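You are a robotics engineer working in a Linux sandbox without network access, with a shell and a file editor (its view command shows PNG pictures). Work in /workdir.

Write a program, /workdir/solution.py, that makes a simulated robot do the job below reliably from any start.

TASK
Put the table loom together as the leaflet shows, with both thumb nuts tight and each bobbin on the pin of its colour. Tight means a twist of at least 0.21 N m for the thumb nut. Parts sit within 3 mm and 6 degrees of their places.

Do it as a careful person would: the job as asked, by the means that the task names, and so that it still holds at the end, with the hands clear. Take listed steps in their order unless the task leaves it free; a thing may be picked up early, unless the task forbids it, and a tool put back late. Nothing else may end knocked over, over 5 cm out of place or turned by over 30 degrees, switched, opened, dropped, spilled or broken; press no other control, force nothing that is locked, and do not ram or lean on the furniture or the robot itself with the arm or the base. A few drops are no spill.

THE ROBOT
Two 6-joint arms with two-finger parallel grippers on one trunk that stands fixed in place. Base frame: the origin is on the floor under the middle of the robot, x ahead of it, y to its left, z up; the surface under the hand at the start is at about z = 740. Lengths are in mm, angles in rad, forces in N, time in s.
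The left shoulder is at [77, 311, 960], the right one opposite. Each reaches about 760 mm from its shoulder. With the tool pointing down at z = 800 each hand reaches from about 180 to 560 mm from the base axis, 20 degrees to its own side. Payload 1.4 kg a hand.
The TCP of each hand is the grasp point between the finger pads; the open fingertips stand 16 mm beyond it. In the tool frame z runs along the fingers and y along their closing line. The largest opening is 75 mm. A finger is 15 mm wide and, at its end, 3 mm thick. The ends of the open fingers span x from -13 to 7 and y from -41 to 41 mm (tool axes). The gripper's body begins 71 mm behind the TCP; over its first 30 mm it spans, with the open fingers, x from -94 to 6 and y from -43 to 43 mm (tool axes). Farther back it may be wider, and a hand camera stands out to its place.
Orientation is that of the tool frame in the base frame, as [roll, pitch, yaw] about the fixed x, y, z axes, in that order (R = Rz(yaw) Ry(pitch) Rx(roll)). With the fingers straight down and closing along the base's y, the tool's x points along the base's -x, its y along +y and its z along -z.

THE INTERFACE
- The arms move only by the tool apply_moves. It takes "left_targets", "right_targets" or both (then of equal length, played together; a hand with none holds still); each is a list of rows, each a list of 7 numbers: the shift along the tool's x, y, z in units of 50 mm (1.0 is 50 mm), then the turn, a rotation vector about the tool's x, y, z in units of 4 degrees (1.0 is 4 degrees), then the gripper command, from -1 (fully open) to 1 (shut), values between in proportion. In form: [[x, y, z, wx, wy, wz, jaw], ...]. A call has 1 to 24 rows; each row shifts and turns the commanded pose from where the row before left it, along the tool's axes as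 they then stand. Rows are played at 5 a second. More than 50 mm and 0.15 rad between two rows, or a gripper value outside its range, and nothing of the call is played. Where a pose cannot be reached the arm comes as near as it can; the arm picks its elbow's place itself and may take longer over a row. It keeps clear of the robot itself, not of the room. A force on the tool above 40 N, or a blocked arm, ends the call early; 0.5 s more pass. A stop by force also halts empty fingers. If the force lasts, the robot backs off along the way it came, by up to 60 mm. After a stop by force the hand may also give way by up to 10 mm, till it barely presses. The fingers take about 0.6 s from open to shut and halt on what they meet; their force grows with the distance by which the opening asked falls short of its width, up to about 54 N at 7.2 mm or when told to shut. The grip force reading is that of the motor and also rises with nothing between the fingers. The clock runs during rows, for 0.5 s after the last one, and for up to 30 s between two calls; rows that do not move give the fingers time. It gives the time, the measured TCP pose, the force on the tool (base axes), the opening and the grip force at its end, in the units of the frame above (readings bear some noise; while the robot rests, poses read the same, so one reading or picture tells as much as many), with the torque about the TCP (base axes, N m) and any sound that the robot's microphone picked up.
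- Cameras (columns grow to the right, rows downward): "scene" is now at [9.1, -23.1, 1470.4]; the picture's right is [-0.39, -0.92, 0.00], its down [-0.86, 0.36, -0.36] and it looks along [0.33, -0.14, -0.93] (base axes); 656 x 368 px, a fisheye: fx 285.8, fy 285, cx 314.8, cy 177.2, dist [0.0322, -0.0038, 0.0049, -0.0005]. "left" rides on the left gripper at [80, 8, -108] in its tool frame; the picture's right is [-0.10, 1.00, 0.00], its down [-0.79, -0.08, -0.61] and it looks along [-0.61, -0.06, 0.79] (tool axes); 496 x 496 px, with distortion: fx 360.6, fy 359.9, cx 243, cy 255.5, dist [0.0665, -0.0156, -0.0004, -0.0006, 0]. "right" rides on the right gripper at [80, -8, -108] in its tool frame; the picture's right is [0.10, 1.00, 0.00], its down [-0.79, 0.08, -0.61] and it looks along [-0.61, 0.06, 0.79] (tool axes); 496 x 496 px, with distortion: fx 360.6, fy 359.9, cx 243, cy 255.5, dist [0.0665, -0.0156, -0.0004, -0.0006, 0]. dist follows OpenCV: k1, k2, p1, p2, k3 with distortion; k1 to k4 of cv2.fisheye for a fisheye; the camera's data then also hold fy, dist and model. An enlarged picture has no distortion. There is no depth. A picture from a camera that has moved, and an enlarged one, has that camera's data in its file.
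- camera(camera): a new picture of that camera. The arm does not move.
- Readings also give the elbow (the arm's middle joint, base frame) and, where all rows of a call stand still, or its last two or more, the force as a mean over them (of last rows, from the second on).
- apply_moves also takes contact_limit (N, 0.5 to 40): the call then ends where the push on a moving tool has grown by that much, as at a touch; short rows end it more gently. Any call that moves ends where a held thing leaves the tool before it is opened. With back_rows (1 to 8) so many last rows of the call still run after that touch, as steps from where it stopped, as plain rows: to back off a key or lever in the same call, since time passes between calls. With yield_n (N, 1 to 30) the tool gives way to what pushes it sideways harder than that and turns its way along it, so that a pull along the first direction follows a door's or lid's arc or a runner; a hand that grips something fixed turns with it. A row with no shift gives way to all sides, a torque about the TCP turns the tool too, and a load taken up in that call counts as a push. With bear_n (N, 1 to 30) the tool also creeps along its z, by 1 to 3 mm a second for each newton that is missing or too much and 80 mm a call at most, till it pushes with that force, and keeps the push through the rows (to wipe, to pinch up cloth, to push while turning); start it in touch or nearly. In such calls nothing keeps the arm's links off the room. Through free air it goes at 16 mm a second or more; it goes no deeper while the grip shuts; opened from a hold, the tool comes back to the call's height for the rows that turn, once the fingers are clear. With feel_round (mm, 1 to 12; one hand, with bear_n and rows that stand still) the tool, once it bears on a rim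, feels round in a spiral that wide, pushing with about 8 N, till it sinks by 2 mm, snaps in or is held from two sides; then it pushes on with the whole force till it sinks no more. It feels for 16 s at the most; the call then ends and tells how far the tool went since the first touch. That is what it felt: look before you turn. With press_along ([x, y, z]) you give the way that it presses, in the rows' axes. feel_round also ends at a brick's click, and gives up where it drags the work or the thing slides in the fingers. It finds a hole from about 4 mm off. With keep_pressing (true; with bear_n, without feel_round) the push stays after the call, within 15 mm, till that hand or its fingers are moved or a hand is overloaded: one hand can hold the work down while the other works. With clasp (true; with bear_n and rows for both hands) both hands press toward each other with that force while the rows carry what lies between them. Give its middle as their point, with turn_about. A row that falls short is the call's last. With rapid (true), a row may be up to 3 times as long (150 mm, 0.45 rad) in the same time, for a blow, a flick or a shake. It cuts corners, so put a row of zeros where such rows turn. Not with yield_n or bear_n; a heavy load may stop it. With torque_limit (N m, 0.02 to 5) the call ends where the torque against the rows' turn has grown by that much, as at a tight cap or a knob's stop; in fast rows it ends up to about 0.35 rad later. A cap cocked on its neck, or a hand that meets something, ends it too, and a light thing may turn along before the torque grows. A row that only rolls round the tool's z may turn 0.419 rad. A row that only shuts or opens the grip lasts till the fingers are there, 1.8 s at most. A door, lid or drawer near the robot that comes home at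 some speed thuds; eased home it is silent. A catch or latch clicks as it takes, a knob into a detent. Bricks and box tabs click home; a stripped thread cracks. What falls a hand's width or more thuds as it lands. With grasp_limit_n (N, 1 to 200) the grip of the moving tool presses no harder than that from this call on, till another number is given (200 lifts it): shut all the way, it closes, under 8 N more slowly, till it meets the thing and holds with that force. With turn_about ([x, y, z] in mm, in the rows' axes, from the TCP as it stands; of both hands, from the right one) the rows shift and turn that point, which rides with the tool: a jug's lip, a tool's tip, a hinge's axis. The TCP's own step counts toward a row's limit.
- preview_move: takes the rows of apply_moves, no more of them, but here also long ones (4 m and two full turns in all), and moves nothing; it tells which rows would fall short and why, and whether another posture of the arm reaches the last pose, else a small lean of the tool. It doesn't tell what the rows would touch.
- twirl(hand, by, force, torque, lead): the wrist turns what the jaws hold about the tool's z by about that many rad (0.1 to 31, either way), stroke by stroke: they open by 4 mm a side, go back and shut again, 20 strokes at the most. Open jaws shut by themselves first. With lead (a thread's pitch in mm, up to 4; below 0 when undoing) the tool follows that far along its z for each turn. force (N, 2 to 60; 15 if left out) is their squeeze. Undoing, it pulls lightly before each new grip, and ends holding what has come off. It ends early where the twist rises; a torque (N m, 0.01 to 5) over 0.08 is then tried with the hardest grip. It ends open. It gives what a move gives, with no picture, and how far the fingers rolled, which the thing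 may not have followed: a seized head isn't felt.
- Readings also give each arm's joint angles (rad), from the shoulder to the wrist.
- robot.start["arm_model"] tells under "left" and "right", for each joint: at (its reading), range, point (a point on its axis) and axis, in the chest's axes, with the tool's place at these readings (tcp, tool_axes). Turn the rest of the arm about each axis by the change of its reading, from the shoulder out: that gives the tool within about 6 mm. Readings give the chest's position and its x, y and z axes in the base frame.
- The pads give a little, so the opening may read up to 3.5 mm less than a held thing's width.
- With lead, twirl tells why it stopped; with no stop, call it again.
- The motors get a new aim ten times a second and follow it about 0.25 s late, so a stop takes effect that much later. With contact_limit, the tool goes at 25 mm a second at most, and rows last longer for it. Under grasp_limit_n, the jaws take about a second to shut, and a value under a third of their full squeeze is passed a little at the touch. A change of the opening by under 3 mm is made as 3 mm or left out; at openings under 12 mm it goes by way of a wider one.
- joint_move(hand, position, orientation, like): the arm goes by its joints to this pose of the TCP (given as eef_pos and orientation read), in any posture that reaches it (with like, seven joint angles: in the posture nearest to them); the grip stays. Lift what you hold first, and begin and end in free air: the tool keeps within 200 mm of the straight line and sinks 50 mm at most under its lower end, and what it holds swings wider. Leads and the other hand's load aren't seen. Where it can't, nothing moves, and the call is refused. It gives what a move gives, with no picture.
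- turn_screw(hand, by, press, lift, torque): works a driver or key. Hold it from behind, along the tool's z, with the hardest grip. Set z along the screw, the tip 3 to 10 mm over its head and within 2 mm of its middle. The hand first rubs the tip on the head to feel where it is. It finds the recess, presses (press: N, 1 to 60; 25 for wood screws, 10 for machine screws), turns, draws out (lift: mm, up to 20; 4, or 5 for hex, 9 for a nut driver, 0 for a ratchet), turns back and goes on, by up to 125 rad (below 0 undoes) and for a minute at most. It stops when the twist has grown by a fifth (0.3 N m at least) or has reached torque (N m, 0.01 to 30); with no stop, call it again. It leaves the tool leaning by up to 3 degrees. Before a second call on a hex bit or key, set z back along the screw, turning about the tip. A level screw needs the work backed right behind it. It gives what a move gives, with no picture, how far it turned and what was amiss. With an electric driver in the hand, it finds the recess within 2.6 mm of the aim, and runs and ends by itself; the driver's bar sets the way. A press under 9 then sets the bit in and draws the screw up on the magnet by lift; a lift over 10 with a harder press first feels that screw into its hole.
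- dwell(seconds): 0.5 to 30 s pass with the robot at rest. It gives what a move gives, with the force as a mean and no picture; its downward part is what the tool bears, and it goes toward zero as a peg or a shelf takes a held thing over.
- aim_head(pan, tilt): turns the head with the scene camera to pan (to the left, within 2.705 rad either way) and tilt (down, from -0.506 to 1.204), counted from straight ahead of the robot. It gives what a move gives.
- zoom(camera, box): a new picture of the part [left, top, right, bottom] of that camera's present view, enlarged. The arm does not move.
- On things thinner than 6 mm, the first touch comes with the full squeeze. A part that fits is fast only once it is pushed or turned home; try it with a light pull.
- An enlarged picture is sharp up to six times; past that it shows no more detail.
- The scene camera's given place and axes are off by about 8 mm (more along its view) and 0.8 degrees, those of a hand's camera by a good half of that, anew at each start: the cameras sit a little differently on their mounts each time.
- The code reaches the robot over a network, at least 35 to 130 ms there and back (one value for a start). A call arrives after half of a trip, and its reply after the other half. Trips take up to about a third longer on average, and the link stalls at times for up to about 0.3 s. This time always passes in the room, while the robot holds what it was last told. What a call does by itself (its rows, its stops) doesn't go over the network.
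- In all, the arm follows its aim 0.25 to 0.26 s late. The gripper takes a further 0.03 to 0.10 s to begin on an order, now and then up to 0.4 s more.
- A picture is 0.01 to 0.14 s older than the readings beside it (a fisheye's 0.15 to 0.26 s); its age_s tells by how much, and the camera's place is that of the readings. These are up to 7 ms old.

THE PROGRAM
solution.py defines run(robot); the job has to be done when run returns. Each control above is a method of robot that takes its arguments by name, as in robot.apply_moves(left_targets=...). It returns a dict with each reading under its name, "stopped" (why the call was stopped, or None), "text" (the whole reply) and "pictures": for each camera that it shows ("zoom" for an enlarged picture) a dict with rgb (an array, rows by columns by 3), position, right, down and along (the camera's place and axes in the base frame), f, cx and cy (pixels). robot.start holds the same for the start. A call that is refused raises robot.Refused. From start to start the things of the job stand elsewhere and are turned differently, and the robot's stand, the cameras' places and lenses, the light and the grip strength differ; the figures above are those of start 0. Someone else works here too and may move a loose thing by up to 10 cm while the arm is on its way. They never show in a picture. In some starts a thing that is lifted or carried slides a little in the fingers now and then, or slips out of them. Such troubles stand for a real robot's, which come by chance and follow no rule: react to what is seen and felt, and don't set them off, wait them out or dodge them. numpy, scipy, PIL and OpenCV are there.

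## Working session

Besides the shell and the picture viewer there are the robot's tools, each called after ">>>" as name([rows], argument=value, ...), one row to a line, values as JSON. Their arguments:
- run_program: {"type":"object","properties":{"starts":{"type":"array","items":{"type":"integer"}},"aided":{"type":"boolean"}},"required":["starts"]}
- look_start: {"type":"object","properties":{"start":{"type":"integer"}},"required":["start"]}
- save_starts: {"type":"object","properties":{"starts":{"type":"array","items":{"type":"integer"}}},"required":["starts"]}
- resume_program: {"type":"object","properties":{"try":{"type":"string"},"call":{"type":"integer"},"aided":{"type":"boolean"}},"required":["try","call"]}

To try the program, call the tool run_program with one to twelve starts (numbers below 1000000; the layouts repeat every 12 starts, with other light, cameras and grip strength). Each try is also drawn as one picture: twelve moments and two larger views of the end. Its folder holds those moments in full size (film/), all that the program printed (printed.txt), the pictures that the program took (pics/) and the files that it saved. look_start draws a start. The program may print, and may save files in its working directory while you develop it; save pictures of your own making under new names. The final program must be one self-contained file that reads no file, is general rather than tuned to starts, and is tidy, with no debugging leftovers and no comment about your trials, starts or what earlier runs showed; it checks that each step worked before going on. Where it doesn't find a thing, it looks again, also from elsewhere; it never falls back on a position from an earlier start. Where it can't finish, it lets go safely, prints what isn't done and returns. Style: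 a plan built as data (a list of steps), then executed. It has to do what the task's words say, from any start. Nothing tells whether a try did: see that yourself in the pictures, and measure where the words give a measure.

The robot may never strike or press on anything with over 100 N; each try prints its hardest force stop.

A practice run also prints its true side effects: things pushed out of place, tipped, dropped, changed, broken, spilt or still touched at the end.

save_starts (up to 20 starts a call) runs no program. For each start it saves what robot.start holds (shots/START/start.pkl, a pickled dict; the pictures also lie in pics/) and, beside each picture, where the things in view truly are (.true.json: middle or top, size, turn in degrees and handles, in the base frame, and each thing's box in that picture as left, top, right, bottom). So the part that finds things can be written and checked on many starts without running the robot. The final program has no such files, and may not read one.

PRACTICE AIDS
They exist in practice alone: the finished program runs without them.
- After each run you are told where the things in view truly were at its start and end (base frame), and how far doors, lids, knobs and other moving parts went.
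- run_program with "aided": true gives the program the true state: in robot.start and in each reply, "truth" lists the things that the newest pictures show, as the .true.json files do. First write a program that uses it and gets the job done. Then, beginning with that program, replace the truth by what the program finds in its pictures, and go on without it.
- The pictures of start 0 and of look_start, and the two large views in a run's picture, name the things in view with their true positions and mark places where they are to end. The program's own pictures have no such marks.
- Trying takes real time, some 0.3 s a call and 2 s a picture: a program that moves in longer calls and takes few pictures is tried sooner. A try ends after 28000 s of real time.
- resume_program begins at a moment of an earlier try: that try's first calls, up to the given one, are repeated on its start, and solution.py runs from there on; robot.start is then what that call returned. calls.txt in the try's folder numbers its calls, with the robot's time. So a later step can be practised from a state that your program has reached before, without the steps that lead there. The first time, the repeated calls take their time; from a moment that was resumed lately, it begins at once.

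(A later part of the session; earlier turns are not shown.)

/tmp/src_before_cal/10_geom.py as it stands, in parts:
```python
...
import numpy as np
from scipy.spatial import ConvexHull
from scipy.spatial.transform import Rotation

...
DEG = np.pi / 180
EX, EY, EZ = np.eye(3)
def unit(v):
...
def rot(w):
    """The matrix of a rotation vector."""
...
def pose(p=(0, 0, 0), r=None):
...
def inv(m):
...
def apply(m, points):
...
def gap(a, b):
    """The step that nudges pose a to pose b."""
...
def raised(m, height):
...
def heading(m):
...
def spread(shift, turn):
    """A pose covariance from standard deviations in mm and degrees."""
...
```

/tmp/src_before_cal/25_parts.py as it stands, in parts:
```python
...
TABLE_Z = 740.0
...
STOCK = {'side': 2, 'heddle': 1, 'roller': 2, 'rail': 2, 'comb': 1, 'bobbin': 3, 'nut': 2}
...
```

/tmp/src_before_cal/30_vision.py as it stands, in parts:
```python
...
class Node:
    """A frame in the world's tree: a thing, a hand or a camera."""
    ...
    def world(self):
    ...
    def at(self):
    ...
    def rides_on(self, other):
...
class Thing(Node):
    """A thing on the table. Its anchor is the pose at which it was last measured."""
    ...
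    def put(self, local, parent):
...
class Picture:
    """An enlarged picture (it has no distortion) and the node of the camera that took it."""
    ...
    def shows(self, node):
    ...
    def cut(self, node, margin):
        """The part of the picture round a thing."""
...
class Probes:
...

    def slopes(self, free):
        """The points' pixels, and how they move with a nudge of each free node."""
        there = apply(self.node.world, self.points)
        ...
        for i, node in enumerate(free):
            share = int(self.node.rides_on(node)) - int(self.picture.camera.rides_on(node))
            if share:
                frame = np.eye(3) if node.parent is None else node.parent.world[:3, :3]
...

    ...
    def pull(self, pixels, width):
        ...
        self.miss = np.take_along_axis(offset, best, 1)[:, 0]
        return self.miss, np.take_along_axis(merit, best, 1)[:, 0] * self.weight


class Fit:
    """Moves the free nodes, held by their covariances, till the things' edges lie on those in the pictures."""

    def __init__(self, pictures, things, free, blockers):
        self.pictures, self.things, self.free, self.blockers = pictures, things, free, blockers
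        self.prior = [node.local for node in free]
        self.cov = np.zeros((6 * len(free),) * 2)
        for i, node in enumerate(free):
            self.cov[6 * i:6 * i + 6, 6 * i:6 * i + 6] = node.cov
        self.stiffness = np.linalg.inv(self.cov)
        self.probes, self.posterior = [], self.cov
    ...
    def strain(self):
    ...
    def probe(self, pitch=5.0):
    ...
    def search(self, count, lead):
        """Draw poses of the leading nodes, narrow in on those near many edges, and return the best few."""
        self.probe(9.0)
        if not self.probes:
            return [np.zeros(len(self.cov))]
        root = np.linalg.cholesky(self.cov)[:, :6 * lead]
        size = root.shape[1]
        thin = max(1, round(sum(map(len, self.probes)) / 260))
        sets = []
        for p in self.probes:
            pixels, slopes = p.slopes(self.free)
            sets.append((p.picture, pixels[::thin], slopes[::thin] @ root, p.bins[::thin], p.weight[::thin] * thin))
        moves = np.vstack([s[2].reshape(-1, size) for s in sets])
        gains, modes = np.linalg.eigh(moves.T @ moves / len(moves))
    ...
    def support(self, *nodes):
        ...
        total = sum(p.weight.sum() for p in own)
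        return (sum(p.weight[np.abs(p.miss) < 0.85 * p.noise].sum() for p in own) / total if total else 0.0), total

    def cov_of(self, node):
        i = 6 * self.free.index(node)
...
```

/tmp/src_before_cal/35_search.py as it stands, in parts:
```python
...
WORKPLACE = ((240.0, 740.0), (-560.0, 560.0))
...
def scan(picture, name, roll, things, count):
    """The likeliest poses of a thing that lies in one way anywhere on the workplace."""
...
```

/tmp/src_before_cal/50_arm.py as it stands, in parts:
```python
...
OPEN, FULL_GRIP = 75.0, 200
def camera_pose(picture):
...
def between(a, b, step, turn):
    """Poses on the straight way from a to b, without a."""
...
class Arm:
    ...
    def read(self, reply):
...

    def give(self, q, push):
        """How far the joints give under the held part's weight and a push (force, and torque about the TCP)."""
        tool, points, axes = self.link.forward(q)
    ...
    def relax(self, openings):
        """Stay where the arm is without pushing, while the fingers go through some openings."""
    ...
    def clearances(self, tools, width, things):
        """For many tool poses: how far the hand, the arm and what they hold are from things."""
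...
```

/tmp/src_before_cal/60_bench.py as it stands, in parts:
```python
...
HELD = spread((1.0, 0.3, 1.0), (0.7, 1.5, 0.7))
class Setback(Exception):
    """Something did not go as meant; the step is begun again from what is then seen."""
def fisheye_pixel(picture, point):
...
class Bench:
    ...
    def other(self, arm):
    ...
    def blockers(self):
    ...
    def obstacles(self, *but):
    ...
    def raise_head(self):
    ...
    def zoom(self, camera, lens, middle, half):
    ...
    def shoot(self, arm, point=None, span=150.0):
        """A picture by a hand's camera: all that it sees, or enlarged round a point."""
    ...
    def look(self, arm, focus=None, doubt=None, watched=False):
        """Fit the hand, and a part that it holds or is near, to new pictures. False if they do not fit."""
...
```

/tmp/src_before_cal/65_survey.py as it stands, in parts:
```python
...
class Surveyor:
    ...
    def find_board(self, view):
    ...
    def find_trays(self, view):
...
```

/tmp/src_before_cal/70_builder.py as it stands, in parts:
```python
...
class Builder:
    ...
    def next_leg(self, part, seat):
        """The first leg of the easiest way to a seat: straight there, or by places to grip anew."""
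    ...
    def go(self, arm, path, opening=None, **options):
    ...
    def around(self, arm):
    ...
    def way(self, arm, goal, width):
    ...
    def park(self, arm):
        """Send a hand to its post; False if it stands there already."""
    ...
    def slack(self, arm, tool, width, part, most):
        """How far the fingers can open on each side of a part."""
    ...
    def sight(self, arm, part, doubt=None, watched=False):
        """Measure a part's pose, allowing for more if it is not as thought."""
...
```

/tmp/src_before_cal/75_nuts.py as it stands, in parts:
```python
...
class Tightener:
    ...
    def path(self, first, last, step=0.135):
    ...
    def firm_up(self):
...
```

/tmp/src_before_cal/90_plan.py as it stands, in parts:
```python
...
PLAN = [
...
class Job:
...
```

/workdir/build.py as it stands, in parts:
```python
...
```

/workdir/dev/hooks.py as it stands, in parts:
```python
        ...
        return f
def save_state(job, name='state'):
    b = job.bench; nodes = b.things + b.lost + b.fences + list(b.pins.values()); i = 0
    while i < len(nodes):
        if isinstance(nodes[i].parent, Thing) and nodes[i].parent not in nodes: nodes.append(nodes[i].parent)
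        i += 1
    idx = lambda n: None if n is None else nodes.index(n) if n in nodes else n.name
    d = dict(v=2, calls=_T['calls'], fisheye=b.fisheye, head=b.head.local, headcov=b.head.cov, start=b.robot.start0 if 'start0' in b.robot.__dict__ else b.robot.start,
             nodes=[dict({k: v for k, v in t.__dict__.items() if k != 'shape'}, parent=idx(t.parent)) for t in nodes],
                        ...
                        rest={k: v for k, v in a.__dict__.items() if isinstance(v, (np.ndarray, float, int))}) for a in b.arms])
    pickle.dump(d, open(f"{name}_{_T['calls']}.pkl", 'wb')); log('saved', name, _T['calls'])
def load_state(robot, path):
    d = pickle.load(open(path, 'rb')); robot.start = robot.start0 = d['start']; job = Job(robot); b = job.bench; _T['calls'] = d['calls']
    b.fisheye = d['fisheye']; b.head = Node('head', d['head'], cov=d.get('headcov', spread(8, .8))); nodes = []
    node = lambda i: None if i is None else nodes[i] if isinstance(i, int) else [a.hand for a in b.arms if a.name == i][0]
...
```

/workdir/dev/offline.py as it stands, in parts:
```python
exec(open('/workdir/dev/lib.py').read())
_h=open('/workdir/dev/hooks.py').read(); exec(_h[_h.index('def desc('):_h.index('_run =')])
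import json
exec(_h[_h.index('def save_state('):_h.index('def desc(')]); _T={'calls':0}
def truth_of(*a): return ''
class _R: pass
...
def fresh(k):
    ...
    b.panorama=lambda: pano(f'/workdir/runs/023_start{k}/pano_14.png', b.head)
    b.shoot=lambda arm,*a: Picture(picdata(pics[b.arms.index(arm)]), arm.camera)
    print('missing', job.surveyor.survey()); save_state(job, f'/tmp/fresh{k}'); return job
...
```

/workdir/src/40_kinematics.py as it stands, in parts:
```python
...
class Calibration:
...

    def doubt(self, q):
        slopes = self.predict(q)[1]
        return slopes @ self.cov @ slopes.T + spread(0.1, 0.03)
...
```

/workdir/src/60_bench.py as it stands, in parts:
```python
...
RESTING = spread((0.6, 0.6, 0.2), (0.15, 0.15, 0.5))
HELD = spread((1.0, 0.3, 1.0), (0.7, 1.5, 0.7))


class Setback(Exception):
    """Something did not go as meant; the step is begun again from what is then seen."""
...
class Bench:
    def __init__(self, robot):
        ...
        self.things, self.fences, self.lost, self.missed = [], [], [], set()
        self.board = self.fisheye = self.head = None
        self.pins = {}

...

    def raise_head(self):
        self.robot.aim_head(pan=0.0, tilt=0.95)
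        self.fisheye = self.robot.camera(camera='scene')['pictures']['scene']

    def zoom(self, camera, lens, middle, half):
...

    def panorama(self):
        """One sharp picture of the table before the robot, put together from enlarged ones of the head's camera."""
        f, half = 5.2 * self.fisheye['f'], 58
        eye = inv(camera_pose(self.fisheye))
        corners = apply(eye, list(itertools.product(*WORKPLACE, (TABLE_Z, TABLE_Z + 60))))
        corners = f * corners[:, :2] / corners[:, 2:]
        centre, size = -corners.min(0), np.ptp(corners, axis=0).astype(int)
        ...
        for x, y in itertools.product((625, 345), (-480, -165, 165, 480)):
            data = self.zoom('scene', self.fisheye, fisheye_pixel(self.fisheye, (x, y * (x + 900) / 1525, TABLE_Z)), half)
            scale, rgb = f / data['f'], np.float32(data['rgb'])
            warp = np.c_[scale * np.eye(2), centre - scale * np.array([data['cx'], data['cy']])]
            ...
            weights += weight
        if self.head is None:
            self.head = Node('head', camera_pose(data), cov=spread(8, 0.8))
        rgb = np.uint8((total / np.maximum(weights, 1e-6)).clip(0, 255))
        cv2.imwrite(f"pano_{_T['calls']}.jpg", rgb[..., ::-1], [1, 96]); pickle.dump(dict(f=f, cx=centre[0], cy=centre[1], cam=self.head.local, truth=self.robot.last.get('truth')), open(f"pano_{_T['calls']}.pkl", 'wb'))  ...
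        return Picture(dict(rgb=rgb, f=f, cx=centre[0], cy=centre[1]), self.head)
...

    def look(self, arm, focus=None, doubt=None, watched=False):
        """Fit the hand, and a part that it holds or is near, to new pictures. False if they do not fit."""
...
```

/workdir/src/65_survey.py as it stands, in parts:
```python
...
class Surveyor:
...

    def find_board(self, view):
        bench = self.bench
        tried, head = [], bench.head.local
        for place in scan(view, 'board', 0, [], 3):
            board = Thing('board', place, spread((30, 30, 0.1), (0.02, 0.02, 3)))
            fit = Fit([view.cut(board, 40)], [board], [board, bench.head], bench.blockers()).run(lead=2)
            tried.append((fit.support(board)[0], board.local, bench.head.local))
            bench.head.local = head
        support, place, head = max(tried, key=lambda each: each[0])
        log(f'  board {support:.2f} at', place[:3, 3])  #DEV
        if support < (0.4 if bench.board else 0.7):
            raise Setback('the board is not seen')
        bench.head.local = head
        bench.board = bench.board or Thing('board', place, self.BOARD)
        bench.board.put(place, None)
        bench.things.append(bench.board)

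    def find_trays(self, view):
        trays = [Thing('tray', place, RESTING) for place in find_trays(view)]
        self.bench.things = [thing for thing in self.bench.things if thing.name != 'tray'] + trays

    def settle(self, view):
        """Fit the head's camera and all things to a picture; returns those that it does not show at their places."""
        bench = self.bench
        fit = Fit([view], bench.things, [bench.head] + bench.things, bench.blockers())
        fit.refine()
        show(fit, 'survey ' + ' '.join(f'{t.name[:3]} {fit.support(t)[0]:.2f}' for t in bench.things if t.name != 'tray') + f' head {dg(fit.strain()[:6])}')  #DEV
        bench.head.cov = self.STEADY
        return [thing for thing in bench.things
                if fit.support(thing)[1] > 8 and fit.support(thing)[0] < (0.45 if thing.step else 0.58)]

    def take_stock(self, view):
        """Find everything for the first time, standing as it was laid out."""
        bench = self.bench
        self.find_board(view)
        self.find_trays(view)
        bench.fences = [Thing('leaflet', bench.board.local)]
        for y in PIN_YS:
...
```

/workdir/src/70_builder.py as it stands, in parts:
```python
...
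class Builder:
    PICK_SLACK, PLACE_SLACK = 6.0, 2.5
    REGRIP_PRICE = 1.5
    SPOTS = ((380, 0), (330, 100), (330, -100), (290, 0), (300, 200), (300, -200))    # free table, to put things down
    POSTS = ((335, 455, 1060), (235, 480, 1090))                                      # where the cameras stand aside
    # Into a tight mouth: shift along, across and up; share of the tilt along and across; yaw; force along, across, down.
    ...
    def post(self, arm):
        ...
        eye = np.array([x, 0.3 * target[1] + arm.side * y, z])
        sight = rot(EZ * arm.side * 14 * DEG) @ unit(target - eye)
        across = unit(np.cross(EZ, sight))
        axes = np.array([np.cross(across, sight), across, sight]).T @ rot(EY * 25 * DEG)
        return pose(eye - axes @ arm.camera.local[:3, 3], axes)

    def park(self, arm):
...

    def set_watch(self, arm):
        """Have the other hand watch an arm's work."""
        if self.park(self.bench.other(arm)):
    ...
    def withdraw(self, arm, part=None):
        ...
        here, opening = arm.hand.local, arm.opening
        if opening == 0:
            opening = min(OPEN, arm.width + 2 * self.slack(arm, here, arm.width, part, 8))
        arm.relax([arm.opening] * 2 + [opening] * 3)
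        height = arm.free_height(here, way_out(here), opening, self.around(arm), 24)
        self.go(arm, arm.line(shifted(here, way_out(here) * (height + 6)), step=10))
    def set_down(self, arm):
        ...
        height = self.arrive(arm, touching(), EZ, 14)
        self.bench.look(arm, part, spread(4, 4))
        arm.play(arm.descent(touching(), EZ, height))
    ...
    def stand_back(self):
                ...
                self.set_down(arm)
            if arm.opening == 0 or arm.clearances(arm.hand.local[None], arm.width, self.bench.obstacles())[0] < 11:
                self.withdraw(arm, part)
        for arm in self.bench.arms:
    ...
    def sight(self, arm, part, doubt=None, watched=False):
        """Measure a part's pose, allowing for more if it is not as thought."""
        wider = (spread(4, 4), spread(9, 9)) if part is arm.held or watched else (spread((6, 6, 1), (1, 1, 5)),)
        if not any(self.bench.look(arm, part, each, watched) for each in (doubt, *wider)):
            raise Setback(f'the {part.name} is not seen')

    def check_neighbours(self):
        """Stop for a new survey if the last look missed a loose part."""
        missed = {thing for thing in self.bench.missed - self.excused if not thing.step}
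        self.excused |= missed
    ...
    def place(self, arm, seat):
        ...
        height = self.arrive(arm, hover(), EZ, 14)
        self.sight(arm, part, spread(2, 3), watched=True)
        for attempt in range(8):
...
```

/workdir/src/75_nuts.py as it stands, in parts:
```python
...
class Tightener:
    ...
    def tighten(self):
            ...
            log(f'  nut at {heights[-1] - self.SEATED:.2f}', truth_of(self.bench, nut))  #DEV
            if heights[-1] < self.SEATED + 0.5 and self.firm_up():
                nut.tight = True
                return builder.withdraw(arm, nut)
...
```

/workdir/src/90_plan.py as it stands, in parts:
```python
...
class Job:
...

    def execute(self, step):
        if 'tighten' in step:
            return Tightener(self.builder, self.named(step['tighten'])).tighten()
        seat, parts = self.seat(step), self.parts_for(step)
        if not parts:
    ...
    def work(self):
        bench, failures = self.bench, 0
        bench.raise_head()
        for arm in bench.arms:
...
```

```bash
cd /workdir && python3 - <<'E'
import sys; sys.path.insert(0,'dev')
from sub import sub, between
# --- vision
p='src/30_vision.py'
sub(p,('''    def __init__(self, pictures, things, free, blockers):
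        self.pictures, self.things, self.free, self.blockers = pictures, things, free, blockers
        self.prior = [node.local for node in free]
        self.cov = np.zeros((6 * len(free),) * 2)
        for i, node in enumerate(free):
            self.cov[6 * i:6 * i + 6, 6 * i:6 * i + 6] = node.cov
''','''    def __init__(self, pictures, things, free, blockers, cov=None):
        self.pictures, self.things, self.free, self.blockers = pictures, things, free, blockers
        self.prior = [node.local for node in free]
        self.cov = block_diag(*(node.cov for node in free)) if cov is None else cov
'''),
('''        self.probe(9.0)
        if not self.probes:
            return [np.zeros(len(self.cov))]
        root = np.linalg.cholesky(self.cov)[:, :6 * lead]
        size = root.shape[1]
        thin = max(1, round(sum(map(len, self.probes)) / 260))
        sets = []
        for p in self.probes:
            pixels, slopes = p.slopes(self.free)
''','''        self.probe(9.0)
        probes = [p for p in self.probes if any(map(p.share, self.free[:lead]))]
        if not probes:
            return [np.zeros(len(self.cov))]
        root = np.linalg.cholesky(self.cov)[:, :6 * lead]
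        size, sets = root.shape[1], []
        for p in probes:
            kin = [each for each in probes if (each.node in self.free[:lead]) == (p.node in self.free[:lead])]
            thin = max(1, round(sum(map(len, kin)) / 200))
            pixels, slopes = p.slopes(self.free)
'''),
('''    def slopes(self, free):
''','''    def share(self, node):
        """1 if the points move with a node, -1 if the camera does, 0 if both or neither."""
        return int(self.node.rides_on(node)) - int(self.picture.camera.rides_on(node))

    def slopes(self, free):
'''),
('''            share = int(self.node.rides_on(node)) - int(self.picture.camera.rides_on(node))
            if share:''','''            share = self.share(node)
            if share:'''),
('''        return self.miss, np.take_along_axis(merit, best, 1)[:, 0] * self.weight
''','''        return self.miss, np.take_along_axis(merit, best, 1)[:, 0] * self.weight

    @property
    def hits(self):
        return np.abs(self.miss) < 0.85 * self.noise
'''),
('''        return (sum(p.weight[np.abs(p.miss) < 0.85 * p.noise].sum() for p in own) / total if total else 0.0), total
''','''        return (sum(p.weight @ p.hits for p in own) / total if total else 0.0), total

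    def agreement(self, node, probes):
        """The support for a free node among the edge points that would show its worst supported way of moving."""
        due = seen = np.linalg.inv(node.cov)
        for p in probes:
            rows = np.einsum('nk,nkj->nj', p.normal, p.slopes([node])[1]) * (np.sqrt(p.weight) / p.noise)[:, None]
            due, seen = due + rows.T @ rows, seen + rows[p.hits].T @ rows[p.hits]
        return np.linalg.eigvals(np.linalg.solve(due, seen)).real.min()
'''))
sub('src/10_geom.py',("from scipy.spatial import ConvexHull\n","from scipy.linalg import block_diag\nfrom scipy.spatial import ConvexHull\n"))
# --- calibration
sub('src/40_kinematics.py',('''    def doubt(self, q):
''','''    def unsettle(self, cov):
        """Allow for an error that holds only for this place."""
        self.cov = self.cov.copy()
        self.cov[np.ix_(self.DRIFT, self.DRIFT)] += cov

    def doubt(self, q):
'''))
# --- bench
p='src/60_bench.py'
sub(p,('''HELD = spread((1.0, 0.3, 1.0), (0.7, 1.5, 0.7))
''','''HELD = spread((1.0, 0.3, 1.0), (0.7, 1.5, 0.7))
SLID = spread((7.0, 0.5, 7.0), (1.0, 7.0, 1.0))
FIRM, SHAKEN = spread(0, 0), spread(3.5, 0.7)
'''),
('''        self.board = self.fisheye = self.head = None
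''','''        self.board = self.fisheye = None
        self.neck = Node('neck', np.eye(4))
        self.head = Node('head', np.eye(4), parent=self.neck, cov=spread(8, 0.8))
'''),
('''    def raise_head(self):
        self.robot.aim_head(pan=0.0, tilt=0.95)
        self.fisheye = self.robot.camera(camera='scene')['pictures']['scene']
''','''    def turn_head(self, pan=0.0, tilt=0.95):
        self.robot.aim_head(pan=pan, tilt=tilt)
        self.fisheye = self.robot.camera(camera='scene')['pictures']['scene']
        self.neck.local = camera_pose(self.fisheye)
'''),
('''    def panorama(self):
        """One sharp picture of the table before the robot, put together from enlarged ones of the head's camera."""
        f, half = 5.2 * self.fisheye['f'], 58
        eye = inv(camera_pose(self.fisheye))
        corners = apply(eye, list(itertools.product(*WORKPLACE, (TABLE_Z, TABLE_Z + 60))))
''','''    def glance(self, point):
        """The data of an enlarged picture by the head's camera, round a point."""
        return self.zoom('scene', self.fisheye, fisheye_pixel(self.fisheye, point), 58)

    def panorama(self):
        """One sharp picture of the table before the robot, put together from enlarged ones of the head's camera."""
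        f = 5.2 * self.fisheye['f']
        corners = apply(inv(self.neck.local), list(itertools.product(*WORKPLACE, (TABLE_Z, TABLE_Z + 60))))
'''),
('''            data = self.zoom('scene', self.fisheye, fisheye_pixel(self.fisheye, (x, y * (x + 900) / 1525, TABLE_Z)), half)
''','''            data = self.glance((x, y * (x + 900) / 1525, TABLE_Z))
'''),
('''        if self.head is None:
            self.head = Node('head', camera_pose(data), cov=spread(8, 0.8))
''',''),
('cam=self.head.local,','cam=self.head.world,'))
between(p,'    def look(self, arm',None,'''    def look(self, arm, focus=None, doubts=(), watched=False):
        """Fit the hand, and a part that it holds or is near, to new pictures. False if they do not fit.

        Where they do not fit well, the part is sought within each further doubt, and the hand more widely.
        """
        arms, pictures = [arm], [self.shoot(arm)]
        if watched:
            pictures.append(Picture(self.glance(focus.middle), self.head))
        if watched and self.other(arm).parked:
            arms.append(self.other(arm))
            pictures.append(self.shoot(arms[1], focus.middle - 25 * EZ))
        dump_look(self, arm, focus, doubts, watched, arms)  #DEV
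        rest = [thing for thing in self.things if thing is not focus and any(p.shows(thing) for p in pictures)]
        for thing in rest:
            thing.local = thing.anchor
        for each in arms:
            each.hand.cov = each.calibration.doubt(each.q)
        lead = [arm.hand, focus] if focus else [arm.hand]
        free = lead + [each.hand for each in arms[1:]] + [self.head] + rest
        doubts, tried = doubts or [focus and focus.cov], []
        for shake, doubt in [(FIRM, doubt) for doubt in doubts] + [(SHAKEN, doubts[0])]:
            covs = [arm.hand.cov + shake, doubt][:len(lead)] + [node.cov for node in free[len(lead):]]
            fit = Fit(pictures, lead[1:] + rest, free, self.blockers(), block_diag(*covs)).run(lead=len(lead))
            grades = [fit.grade(arm.hand, [p for p in fit.probes if p.picture is pictures[0] and p.node is not focus])]
            grades += [fit.grade(focus, [p for p in fit.probes if p.node is focus])] if focus else []
            show(fit, f'look {arm.name} hand {dg(fit.strain()[:6])} rest {np.round(fit.support(*rest), 2)}' + (f' {focus.name} {dg(fit.strain()[6:12])} {np.round(fit.support(focus), 2)}' if focus else '') + ' grades ' + ' '.join(f'{g:.2f}' for g in grades) + ''.join(f' !{t.name} {fit.support(t)[0]:.2f}/{fit.support(t)[1]:.0f}' for t in rest if fit.support(t)[0] < 0.4 and fit.support(t)[1] > 10))  #DEV
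            good = fit.support(focus)[0] > 0.55 if focus else fit.support(*rest)[0] > 0.45
            tried.append((good, sum(grades) - 0.05 * len(tried), shake, fit, [node.local for node in free]))
            fit.place(fit.prior)
            if good and min(grades) > 0.5:
                break
        good, _, shake, fit, locals_ = max(tried, key=lambda each: each[:2])
        if good:
            head = self.head.local
            fit.place(locals_)
            self.head.local = head
            arm.calibration.unsettle(shake)
            for each in arms:
                each.calibration.learn(each.q, each.hand.local, fit.cov_of(each.hand))
            self.missed = {thing for thing in rest if fit.support(thing)[0] < 0.25 and fit.support(thing)[1] > 20}
        if focus:
            focus.anchor = focus.local
        return good
''')
between('src/30_vision.py','    def agreement(','    def cov_of(','''    def grade(self, node, probes):
        """The support among some probes for a free node: the mean of that in all and that in its weakest way of moving."""
        i = 6 * self.free.index(node)
        due = seen = self.stiffness[i:i + 6, i:i + 6]
        for p in probes:
            rows = np.einsum('nk,nkj->nj', p.normal, p.slopes([node])[1]) * (np.sqrt(p.weight) / p.noise)[:, None]
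            due, seen = due + rows.T @ rows, seen + rows[p.hits].T @ rows[p.hits]
        share = (5 + sum(p.weight @ p.hits for p in probes)) / (8 + sum(p.weight.sum() for p in probes))
        return (share + np.linalg.eigvals(np.linalg.solve(due, seen)).real.min()) / 2

''')
# --- survey
p='src/65_survey.py'
between(p,'    def find_board(','    def find_trays(','''    def find_board(self, view):
        """Find the board anywhere; returns the covariance of its pose and the head's."""
        bench = self.bench
        tried, head = [], bench.head.local
        for place in scan(view, 'board', 0, [], 3):
            board = Thing('board', place, spread((30, 30, 0.1), (0.02, 0.02, 3)))
            fit = Fit([view.cut(board, 40)], [board], [board, bench.head], bench.blockers()).run(lead=2)
            tried.append((fit.support(board)[0], board.local, bench.head.local, fit.posterior))
            bench.head.local = head
        support, place, head, cov = max(tried, key=lambda each: each[0])
        log(f'  board {support:.2f} at', place[:3, 3])  #DEV
        if support < (0.4 if bench.board else 0.7):
            raise Setback('the board is not seen')
        bench.head.local = head
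        bench.board = bench.board or Thing('board', place, self.BOARD)
        bench.board.put(place, None)
        bench.things.append(bench.board)
        return cov

    def find_head_mount(self, cov):
        """Measure where the head's camera sits, and with it the board's place, by turning the head both ways."""
        bench, board = self.bench, self.bench.board
        for pan in (0.4, -0.4):
            bench.turn_head(pan, 0.55)
            picture = Picture(bench.glance(board.middle), bench.head)
            fit = Fit([picture], [board], [board, bench.head], bench.blockers(), cov).run(lead=2)
            show(fit, f'head mount {fit.support(board)[0]:.2f} {dg(gap(np.eye(4), bench.head.local))} board {board.at} {heading(board.world) / DEG:.2f}')  #DEV
            if fit.support(board)[0] > 0.6:
                cov = fit.posterior
            else:
                fit.place(fit.prior)
        bench.turn_head()
        bench.head.cov, board.anchor = self.STEADY, board.local

''')
sub(p,("        self.find_board(view)\n        self.find_trays(view)\n        bench.fences","        self.find_head_mount(self.find_board(view))\n        self.find_trays(view)\n        bench.fences"),
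("        bench.head.cov = self.STEADY\n        return [thing","        return [thing"))
sub('src/90_plan.py',("bench.raise_head()","bench.turn_head()"),
("    def execute(self, step):\n","    def execute(self, step):\n        for arm in self.bench.arms:\n            self.builder.calibrate(arm)\n"))
# --- builder
p='src/70_builder.py'
sub(p,('''        sight = rot(EZ * arm.side * 14 * DEG) @ unit(target - eye)
        across = unit(np.cross(EZ, sight))
        axes = np.array([np.cross(across, sight), across, sight]).T @ rot(EY * 25 * DEG)
        return pose(eye - axes @ arm.camera.local[:3, 3], axes)
''','''        return arm.sighting(eye, rot(EZ * arm.side * 14 * DEG) @ unit(target - eye))
'''),
('''    def set_watch(self, arm):
''','''    def calibrate(self, arm):
        """Look at the board from the postures in which the hand's true pose is in doubt."""
        bench, calibration = self.bench, arm.calibration
        eyes = np.array(list(itertools.product((340, 450, 560), (-40, 90, 220), (980, 1060)))) * (1, arm.side, 1)
        eyes = eyes + EY * bench.board.at[1]
        tools = np.array([arm.sighting(eye, unit(bench.board.at - eye), roll * DEG)
                          for eye in eyes for roll in range(0, 360, 45)])
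        postures, spare, room, _ = calibration.inverse(tools)
        able = (spare > 15) & (room > 0.15) & (arm.clearances(tools, OPEN, self.around(arm)) > 39)
        for _ in range(4):
            doubts = [np.trace(calibration.doubt(q)[:3, :3]) if each else 0 for q, each in zip(postures, able)]
            log(f'  calibrate {arm.name}: {able.sum()} postures, doubt {np.sqrt(max(doubts)):.1f}')  #DEV
            if max(doubts) < self.TRUSTED ** 2:
                break
            able[np.argmax(doubts)] = False
            self.go(arm, self.way(arm, tools[np.argmax(doubts)], OPEN), OPEN)
            bench.look(arm)
        if self.park(arm):
            bench.look(arm)

    def set_watch(self, arm):
'''),
("    REGRIP_PRICE = 1.5\n","    REGRIP_PRICE = 1.5\n    TRUSTED = 2.7       # the doubt about a hand's place that is left to the looks on the way\n"),
('''        if opening == 0:
            opening = min(OPEN, arm.width + 2 * self.slack(arm, here, arm.width, part, 8))
        arm.relax([arm.opening] * 2 + [opening] * 3)
''','''        if opening == 0 or arm.stopped:
            opening = min(OPEN, arm.width + 2 * self.slack(arm, here, arm.width, part, 8))
        arm.relax([opening if arm.stopped else arm.opening] * 2 + [opening] * 3)
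'''),
("self.bench.look(arm, part, spread(4, 4))","self.bench.look(arm, part, [SLID], watched=True)"),
('''            if arm.opening == 0 or arm.clearances(arm.hand.local[None], arm.width, self.bench.obstacles())[0] < 11:
''','''            near = arm.clearances(arm.hand.local[None], arm.width, self.bench.obstacles())[0] < 11
            if near or arm.opening == 0 or arm.stopped:
'''),
('''        wider = (spread(4, 4), spread(9, 9)) if part is arm.held or watched else (spread((6, 6, 1), (1, 1, 5)),)
        if not any(self.bench.look(arm, part, each, watched) for each in (doubt, *wider)):
''','''        wider = [SLID, spread(6, 6)] if part is arm.held else [] if part.step else [spread((6, 6, 2), (2, 2, 5))]
        if not self.bench.look(arm, part, [part.cov if doubt is None else doubt, *wider], watched):
'''),
("for thing in self.bench.missed - self.excused if not thing.step}","for thing in self.bench.missed - self.excused if thing.name in STOCK and not thing.step}"),
("self.sight(arm, part, spread(2, 3), watched=True)","self.sight(arm, part, HELD + SLID / 4, watched=True)"))
sub('src/50_arm.py',('''    def give(self, q, push):
''','''    def sighting(self, eye, sight, roll=0.0):
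        """The tool's pose at which its camera looks from a place along a direction."""
        across = unit(np.cross(EZ, sight))
        axes = np.array([np.cross(across, sight), across, sight]).T @ rot(EZ * roll) @ rot(EY * 25 * DEG)
        return pose(eye - axes @ self.camera.local[:3, 3], axes)

    def give(self, q, push):
'''))
sub('src/75_nuts.py',('''            if heights[-1] < self.SEATED + 0.5 and self.firm_up():
''','''            stalled = len(heights) > 2 and heights[-3] - 0.3 < heights[-1] < self.SEATED + 1.5
            if (heights[-1] < self.SEATED + 0.5 or stalled) and self.firm_up():
'''))
# --- dev hooks
sub('dev/hooks.py',("def save_state(job, name='state'):\n    b = job.bench; nodes","def save_state(job, name='state'):\n    pickle.dump(state_of(job.bench)[0], open(f\"{name}_{_T['calls']}.pkl\", 'wb')); log('saved', name, _T['calls'])\ndef dump_look(b, arm, focus, doubts, watched, arms):\n    d, idx = state_of(b); d.update(fisheye=None, start=None, arm=arm.name, focus=idx(focus), doubts=doubts, watched=watched, n=1 + watched + len(arms) - 1, pic=_T['n'] + 1, truth=b.robot.last.get('truth'))\n    with open('looks.pkl', 'ab') as f: pickle.dump(d, f)\ndef state_of(b):\n    nodes"),
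("head=b.head.local, headcov","neck=b.neck.local, head=b.head.local, headcov"),
("    pickle.dump(d, open(f\"{name}_{_T['calls']}.pkl\", 'wb')); log('saved', name, _T['calls'])\ndef load_state(robot, path):\n    d = pickle.load(open(path, 'rb')); robot","    return d, idx\ndef load_state(robot, path):\n    d = pickle.load(open(path, 'rb')) if isinstance(path, str) else path; robot"),
("b.head = Node('head', d['head'], cov=d.get('headcov', spread(8, .8))); nodes = []","b.neck.local = d.get('neck', np.eye(4)); b.head.local, b.head.cov = d['head'], d.get('headcov', spread(8, .8)); job.nodes = nodes = []"),
("""    return f"truth-est {np.array(t['centre']) - part.middle} tilt {t.get('tilt')}\"""","""    bo = [np.array(x['centre']) - b.board.middle for x in b.robot.last.get('truth') if 'board' in x['name']]
    return f"truth-est {np.array(t['centre']) - part.middle - (bo[0] if bo else 0)}{'' if bo else '*'} tilt {t.get('tilt')}\""""))
E
sed -i "s/^def truth_of(\*a): return ''/def truth_of(*a): return ''\ndef dump_look(*a): pass/" dev/offline.py
rm -f /tmp/fresh*; grep -n "bench.look\|self.sight(" src/*.py | cut -c1-150; python3 build.py dev && python3 /tmp/a.py 12 | cut -c1-220
```

```text
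src/65_survey.py:170:            if not bench.look(arm):
src/65_survey.py:172:                if not bench.look(arm):
src/70_builder.py:170:            bench.look(arm)
src/70_builder.py:172:            bench.look(arm)
src/70_builder.py:177:            self.bench.look(self.bench.other(arm))
src/70_builder.py:204:        self.bench.look(arm, part, [SLID], watched=True)
src/70_builder.py:236:        if not self.bench.look(arm, part, [part.cov if doubt is None else doubt, *wider], watched):
src/70_builder.py:253:        self.sight(arm, part, part.cov if part.step else part.cov + spread((2, 2, 0.2), (0.1, 0.1, 2)))
src/70_builder.py:257:            self.sight(arm, part)
src/70_builder.py:275:        self.sight(arm, part)
src/70_builder.py:315:        self.sight(arm, arm.held, HELD + spread(1, 1), watched=True)
src/70_builder.py:329:        self.sight(arm, part, HELD + SLID / 4, watched=True)
src/70_builder.py:332:            self.sight(arm, part, watched=True)
src/70_builder.py:352:        self.sight(arm, part, spread(2, 2), watched=True)
  board 0.94 at [585.4 -67.9 740. ]Traceback (most recent call last):
  File "/tmp/a.py", line 4, in <module>
    job=fresh(k); b=job.bench; B=job.builder
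  File "<string>", line 21, in fresh
  File "/workdir/src/65_survey.py", line 168, in survey
    (self.check_stock if bench.board else self.take_stock)(views[0])
    ~~~~~~~~~~~~~~~~~~~~~~~~~~~~~~~~~~~~~~~~~~~~~~~~~~~~~~^^^^^^^^^^
  File "/workdir/src/65_survey.py", line 86, in take_stock
    self.find_head_mount(self.find_board(view))
    ~~~~~~~~~~~~~~~~~~~~^^^^^^^^^^^^^^^^^^^^^^^
  File "/workdir/src/65_survey.py", line 59, in find_head_mount
    bench.turn_head(pan, 0.55)
    ~~~~~~~~~~~~~~~^^^^^^^^^^^
  File "/workdir/src/60_bench.py", line 49, in turn_head
    self.robot.aim_head(pan=pan, tilt=tilt)
    ^^^^^^^^^^^^^^^^^^^
AttributeError: '_R' object has no attribute 'aim_head'
```

```bash
cd /workdir && sed -i "s/^    b.shoot=lambda arm,\*a: Picture(picdata(pics\[b.arms.index(arm)\]), arm.camera)/&\n    job.surveyor.find_head_mount=lambda cov: setattr(b.head,'cov',Surveyor.STEADY)\n    for a in b.arms: a.calibration=Calibration(a.link); a.hand.local=a.calibration.predict(a.q)[0]/" dev/offline.py && python3 - <<'E'
import pickle,numpy as np
d=pickle.load(open('/workdir/runs/027_start26/head.pkl','rb')); print(np.abs(d[0]['nominal']-d[-1]['nominal']).max())
E
python3 /tmp/a.py 12 | cut -c1-220
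```

```text
0.10000000000013642
  board 0.94 at [585.4 -67.9 740. ]
survey boa 0.94 sid 0.84 sid 0.82 hed 0.73 rol 0.92 rol 0.82 rai 0.88 rai 0.81 com 0.78 bob 0.86 bob 0.84 bob 0.83 nut 0.93 nut 0.93 head [-0.   0.1  0.  -0.  -0.   0. ]
look left hand [-0.2  5.1  2.2  0.4 -1.3  1. ] rest [  0.8 859.9] grades 0.78
look right hand [3.5 2.2 1.3 1.4 0.  1.1] rest [  0.8 686.9] grades 0.69
missing []
saved /tmp/fresh12 16
post 0 left [ 415.  332. 1027.] lean 40 az -48 tiltY 0 spare 113 room 0.42 True
post 0 right [ 422. -384. 1023.] lean 37 az 43 tiltY 0 spare 98 room 0.38 True
post 1 left [ 327.  368. 1058.] lean 41 az -41 tiltY 0 spare 134 room 0.22 True
post 1 right [ 333. -421. 1055.] lean 38 az 36 tiltY 0 spare 116 room 0.20 True
12 fit the right side
  direct 3.0
  leg 3.0 left pick [478. 246. 814.] lean 67 az 0 tiltY -0 spare 310 room 0.40 put [ 528. -143.  818.] lean 67 az 0 tiltY 0 spare 38 room 0.70 grip [-82.4   0.   70.1]
   t 0.1
12 fit the left side
  direct 0.9
  leg 0.9 left pick [555. 296. 819.] lean 52 az 0 tiltY 0 spare 195 room 0.98 put [605.   7. 823.] lean 52 az 0 tiltY 0 spare 52 room 1.03 grip [-5.2  0.  75.5]
   t 0.1
12 fit the heddle
  direct 3.3
  leg 3.3 left pick [516.  97. 850.] lean 83 az 0 tiltY 0 spare 241 room 0.26 put [611. -23. 856.] lean 82 az -90 tiltY -0 spare 22 room 0.28 grip [-45.2   0.  107.7]
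   t 0.1
12 fit the warp roller
  direct 4.4
  leg 4.4 right pick [ 644. -412.  769.] lean 24 az -1 tiltY 24 spare 25 room 0.73 put [ 664. -160.  827.] lean 40 az 0 tiltY 40 spare 73 room 0.32 grip [92.  0. 10.]
   t 1.2
12 fit the kilim roller
  direct 1.9
  leg 1.9 right pick [ 585. -324.  767.] lean 25 az 67 tiltY -10 spare 46 room 0.40 put [549. -72. 827.] lean 25 az 67 tiltY -10 spare 44 room 0.73 grip [-3.8  1.4  7.7]
   t 0.8
12 fit the right rail
  direct 5.6
  leg 5.6 right pick [479. 146. 761.] lean 45 az 0 tiltY 0 spare 18 room 0.73 put [ 530. -143.  849.] lean 45 az 0 tiltY 0 spare 160 room 1.18 grip [-80.9   0.   17.1]
   t 1.6
12 fit the left rail
  direct 3.8
  leg 3.8 left pick [533. 196. 761.] lean 45 az 0 tiltY 0 spare 180 room 1.05 put [584.   7. 849.] lean 45 az 0 tiltY 0 spare 41 room 1.00 grip [-26.9   0.   17.1]
   t 0.2
12 fit the right nut
  direct 2.7
  leg 2.7 right pick [ 456. -256.  762.] lean 45 az -35 tiltY -0 spare 237 room 0.80 put [ 609. -148.  869.] lean 45 az 65 tiltY 0 spare 38 room 0.84 grip [-4.9  0.  18.6]
   t 1.6
12 tighten the right nut
  stroke 7.1 right 10 [ 609. -154.  866.] lean 60 az 80 tiltY 0 spare 24 room 0.53 -> [ 601. -150.  866.] lean 60 az 35 tiltY 0 spare 144 room 1.16 [-6.  0. 15.]
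12 fit the left nut
  direct 4.1
  leg 4.1 right pick [ 456. -327.  762.] lean 53 az 45 tiltY -0 spare 237 room 0.76 put [608.   2. 868.] lean 53 az 65 tiltY 0 spare 32 room 0.92 grip [-5.2  0.  18. ]
   t 1.6
12 tighten the left nut
  stroke 9.1 left 12 [601.  13. 864.] lean 82 az -35 tiltY 0 spare 147 room 0.55 -> [610.  18. 864.] lean 82 az -90 tiltY -0 spare 28 room 0.21 [-6.  0. 15.]
12 fit the yellow bobbin
  direct 0.7
  leg 0.7 right pick [ 518. -289.  773.] lean 23 az -0 tiltY -0 spare 126 room 1.20 put [482. -76. 792.] lean 22 az 20 tiltY 0 spare 103 room 1.08 grip [-3.8  0.  29.9]
   t 0.7
12 fit the blue bobbin
  direct 0.8
  leg 0.8 right pick [ 518. -228.  773.] lean 23 az 10 tiltY -0 spare 120 room 1.18 put [484. -36. 792.] lean 23 az 60 tiltY 0 spare 76 room 0.95 grip [-3.8  0.  29.9]
   t 0.7
12 fit the red bobbin
  direct 0.9
  leg 0.9 right pick [ 517. -349.  772.] lean 38 az -30 tiltY -0 spare 176 room 1.09 put [481.  11. 791.] lean 37 az -10 tiltY 0 spare 84 room 1.01 grip [-4.6  0.  28.7]
   t 0.7
12 fit the comb
  direct 1.2
  leg 1.2 right pick [ 482. -404.  814.] lean 22 az -61 tiltY -0 spare 124 room 0.95 put [ 482. -134.  818.] lean 23 az 30 tiltY 0 spare 121 room 1.06 grip [ 1.9 -3.3 69.9]
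   t 0.6
```

```bash
cd /workdir && cat > /tmp/b.py <<'E'
exec(open('/workdir/dev/offline.py').read())
np.set_printoptions(precision=1,linewidth=250)
for k in map(int,sys.argv[1:]):
  log=lambda *a:None; show=log; fresh(k)
  for off in ((0,0,0),(.1,0,0),(-.1,0,0),(0,.06,.1),(0,-.06,-.1)):
    job=fresh(k); b=job.bench; B=job.builder; out=[]
    for a in b.arms:
        C=a.calibration=Calibration(a.link); i=[3,4,5]
        C.state=C.state+C.cov[:,i]@np.linalg.solve(C.cov[np.ix_(i,i)],np.array(off)*(1,a.side,a.side)-C.state[i])
    for step in PLAN:
        if 'tighten' in step:
            nut=job.named(step['tighten'])
            try: T=Tightener(B,nut); out.append(f'T{(T.first-T.last)/DEG:.0f}')
            except Setback: out.append('T--')
            nut.put(raised(nut.local,-6),nut.parent); nut.tight=True; continue
        seat=job.seat(step); part=min(job.parts_for(step), key=lambda t: np.linalg.norm(t.at - seat.world[:3, 3])); s=[]
        for _ in range(4):
            try: leg=B.next_leg(part,seat)
            except Setback as e: s.append('XX'); part.put(seat.local,seat.base); break
            part.put(leg.seat.local,leg.seat.base); s.append(f'{leg.arm.name[0]}{leg.price:.1f}')
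            if leg.seat.base: break
        job.is_done(step); out.append('>'.join(s))
    print(k,round(b.board.at[1]),off,C.state[C.BASE][:3].round(),' '.join(out),flush=True)
E
(python3 /tmp/b.py 12 16 13 > /tmp/b1.txt 2>&1 &) ; python3 /tmp/b.py 22 15 21 > /tmp/b2.txt 2>&1; sleep 20; cat /tmp/b1.txt /tmp/b2.txt
```

```text
Still running in the background as job /tmp/bash_jobs.1000/fb692d02c897 (pid 7108).
```

```bash
cat /tmp/b1.txt /tmp/b2.txt
```

```text
12 -68 (0, 0, 0) [ 1. -0. -2.] l2.6 l0.8 l3.0 r4.4 r1.9 r5.5 l3.6 r2.7 T45 r4.1 T60 r0.7 r0.8 r0.9 r1.2
12 -68 (0.1, 0, 0) [25. -0. -6.] l2.7 l0.8 l3.5 r4.4 r1.9 r5.5 l3.6 r2.7 T45 r4.1 T60 r0.7 r0.8 r0.9 r1.2
12 -68 (-0.1, 0, 0) [-23.  -0.   3.] l3.2 l1.0 l5.1 r5.7 r3.4 l7.6>r3.6 l3.9 r3.7 T40 r5.5 T55 r0.7 r0.8 r0.9 r1.2
12 -68 (0, 0.06, 0.1) [ 1. -6. -2.] l2.6 l0.8 l3.2 r4.6 r2.0 r6.1 l3.6 r2.7 T45 r4.2 T60 r0.7 r0.8 r0.9 r1.2
12 -68 (0, -0.06, -0.1) [ 1.  5. -2.] l3.0 l0.8 l3.0 r4.5 r2.0 r5.5 l3.7 r2.7 T45 r4.1 T60 r0.7 r0.8 r0.9 r1.2
missing []
16 -107 (0, 0, 0) [ 1. -0. -2.] r4.0 l1.1 l2.8 r8.8 r2.1 r4.0 l4.0 r2.6 T45 r3.5 T60 r0.7 r0.7 r0.8 r1.2
16 -107 (0.1, 0, 0) [25. -0. -6.] r4.0 l1.1 l3.0 r8.8 r2.1 r4.0 l4.0 r2.6 T45 r3.5 T60 r0.7 r0.7 r0.8 r1.2
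16 -107 (-0.1, 0, 0) [-23.  -0.   3.] l2.4>r0.5 l1.2 XX r13.1>r3.1 r3.2 r4.4 l4.3 r3.4 T40 r4.4 T55 r0.7 r0.8 r0.9 r1.2
16 -107 (0, 0.06, 0.1) [ 1. -6. -2.] r4.6 l1.1 l2.9 r9.1 r2.1 r4.1 l4.0 r2.6 T45 r3.6 T60 r0.7 r0.7 r0.8 r1.2
16 -107 (0, -0.06, -0.1) [ 1.  5. -2.] r3.9 l1.1 l2.8 r8.9 r2.3 r4.0 l4.1 r2.6 T45 r3.5 T60 r0.7 r0.7 r0.8 r1.2
missing []
22 -29 (0, 0, 0) [ 1. -0. -2.] l1.7 l0.6 r2.7 r4.3 r1.9 l7.0>r3.5 l3.3 r2.6 T50 r4.5 T55 r0.7 r0.8 r0.9 r1.2
22 -29 (0.1, 0, 0) [25. -0. -6.] l1.8 l0.6 r2.7 r4.3 r1.9 l7.0>r3.5 l3.3 r2.6 T50 r4.5 T55 r0.7 r0.8 r0.9 r1.2
22 -29 (-0.1, 0, 0) [-23.  -0.   3.] l1.9 l0.8 l4.0 r4.9 r3.2 l7.3>r3.6 l3.5 r3.5 T45 r6.6 T55 r0.8 r0.9 r1.0 r1.2
22 -29 (0, 0.06, 0.1) [ 1. -5. -2.] l1.7 l0.6 r2.7 r4.7 r1.9 l7.0>r3.5 l3.3 r2.6 T50 r4.7 T55 r0.7 r0.8 r0.9 r1.2
22 -29 (0, -0.06, -0.1) [ 1.  5. -2.] l1.7 l0.7 l2.8 r4.3 r2.0 l7.0>r3.5 l3.4 r2.6 T50 r4.5 T55 r0.7 r0.8 r0.9 r1.2
missing []
15 36 (0, 0, 0) [ 1.  0. -2.] l0.9 l0.5 l3.3 r4.4 r2.0 l4.2 l3.3 r3.3 T50 l3.7 T50 r0.8 r1.0 r1.1 r1.2
15 36 (0.1, 0, 0) [25.  0. -6.] l1.0 l0.5 l3.4 r4.5 r2.0 l4.2 l3.3 r3.3 T50 l3.7 T50 r0.8 r1.0 r1.1 r1.2
15 36 (-0.1, 0, 0) [-23.   0.   3.] l1.2 l0.6 l4.9 r6.1 r3.5 l4.5 l3.3 r4.2 T40 l4.5 T50 r0.8 r1.0 r1.2 r1.3
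15 36 (0, 0.06, 0.1) [ 1. -5. -2.] l0.9 l0.5 l3.6 r5.4 r2.0 l4.2 l3.3 r3.3 T50 l3.7 T50 r0.8 r1.0 r1.2 r1.2
```

```bash
pkill -f /tmp/b.py; cd /workdir && python3 build.py dev && cat dev/e10.py dev/e11.py
```

```text
PLAN[:] = PLAN[:2]
_tighten = Tightener.tighten
def _safe(self):
    import traceback
    try: _tighten(self)
    except (Setback, self.bench.robot.Refused): raise
    except Exception: log(traceback.format_exc()); self.nut.tight = True
Tightener.tighten = _safe
Job.TRIES = 5
def print(*a, _p=print, **k):
    if 'file' in k or not str(a[0]).startswith('Setback'): _p(*a, **k)
```

```bash
cd /workdir && python3 build.py dev dev/e10.py dev/e11.py
```

```text
(no output)
```

>>> run_program(starts=[28], aided=true)

```text
start 28: the program ran to its end; ended at 151 s after 110 calls; force stops 0; side effects: none; picture: runs/028_start28/film.png
truly, at the start (base frame, mm): loom side middle [560.0, 245.0, 797.0], turned -90.0 degrees; top rail middle [560.0, 145.0, 750.0], turned -90.0 degrees; loom side middle [560.0, 195.0, 797.0], turned -90.0 degrees; top rail middle [560.0, 95.0, 750.0], turned -90.0 degrees; kilim roller middle [587.0, -381.0, 760.0], turned -90.0 degrees; warp roller middle [650.0, -381.0, 760.0], turned -90.0 degrees; slatted heddle middle [560.0, 45.0, 803.0], turned 0.0 degrees; weaving comb middle [486.0, -471.0, 790.0], turned 0.0 degrees; red bobbin middle [540.0, -395.0, 766.0], turned -179.0 degrees; blue bobbin middle [523.0, -289.0, 766.0], turned -90.0 degrees; yellow bobbin middle [522.0, -351.0, 766.0], turned -90.0 degrees; thumb nut middle [461.0, -321.0, 751.0], turned 90.0 degrees; thumb nut middle [460.0, -386.0, 751.0], turned 90.0 degrees; yellow t-shirt middle [635.0, 384.0, 775.0], its own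 corners (two of the hem, then the upper outer ends) [[656.0, 294.0, 754.0], [669.0, 379.0, 742.0], [707.0, 454.0, 741.0], [545.0, 345.0, 744.0]], the middle of its top edge [594.0, 470.0, 744.0], 22% lying open; red yarn tray middle [556.0, -381.0, 747.0], turned -90.0 degrees
truly, at the end (base frame, mm): loom side middle [609.0, -45.0, 801.0], turned -90.0 degrees; top rail middle [560.0, 145.0, 750.0], turned -90.0 degrees; loom side middle [609.0, -196.0, 801.0], turned -90.0 degrees; top rail middle [560.0, 95.0, 750.0], turned -90.0 degrees; kilim roller middle [587.0, -381.0, 760.0], turned -90.0 degrees; warp roller middle [650.0, -381.0, 760.0], turned -90.0 degrees; slatted heddle middle [560.0, 45.0, 803.0], turned 0.0 degrees; weaving comb middle [486.0, -471.0, 790.0], turned 0.0 degrees; red bobbin middle [540.0, -395.0, 766.0], turned -179.0 degrees; blue bobbin middle [523.0, -289.0, 766.0], turned -90.0 degrees; yellow bobbin middle [522.0, -351.0, 766.0], turned -90.0 degrees; thumb nut middle [461.0, -321.0, 751.0], turned 90.0 degrees; thumb nut middle [460.0, -386.0, 751.0], turned 90.0 degrees; red yarn tray middle [556.0, -381.0, 747.0], turned -90.0 degrees; yellow t-shirt middle [635.0, 384.0, 775.0], its own corners (two of the hem, then the upper outer ends) [[656.0, 294.0, 754.0], [669.0, 379.0, 742.0], [707.0, 454.0, 741.0], [545.0, 345.0, 744.0]], the middle of its top edge [594.0, 470.0, 744.0], 22% lying open; red frame tray middle [560.0, 145.0, 747.0], turned -90.0 degrees
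The loom is put together.
```

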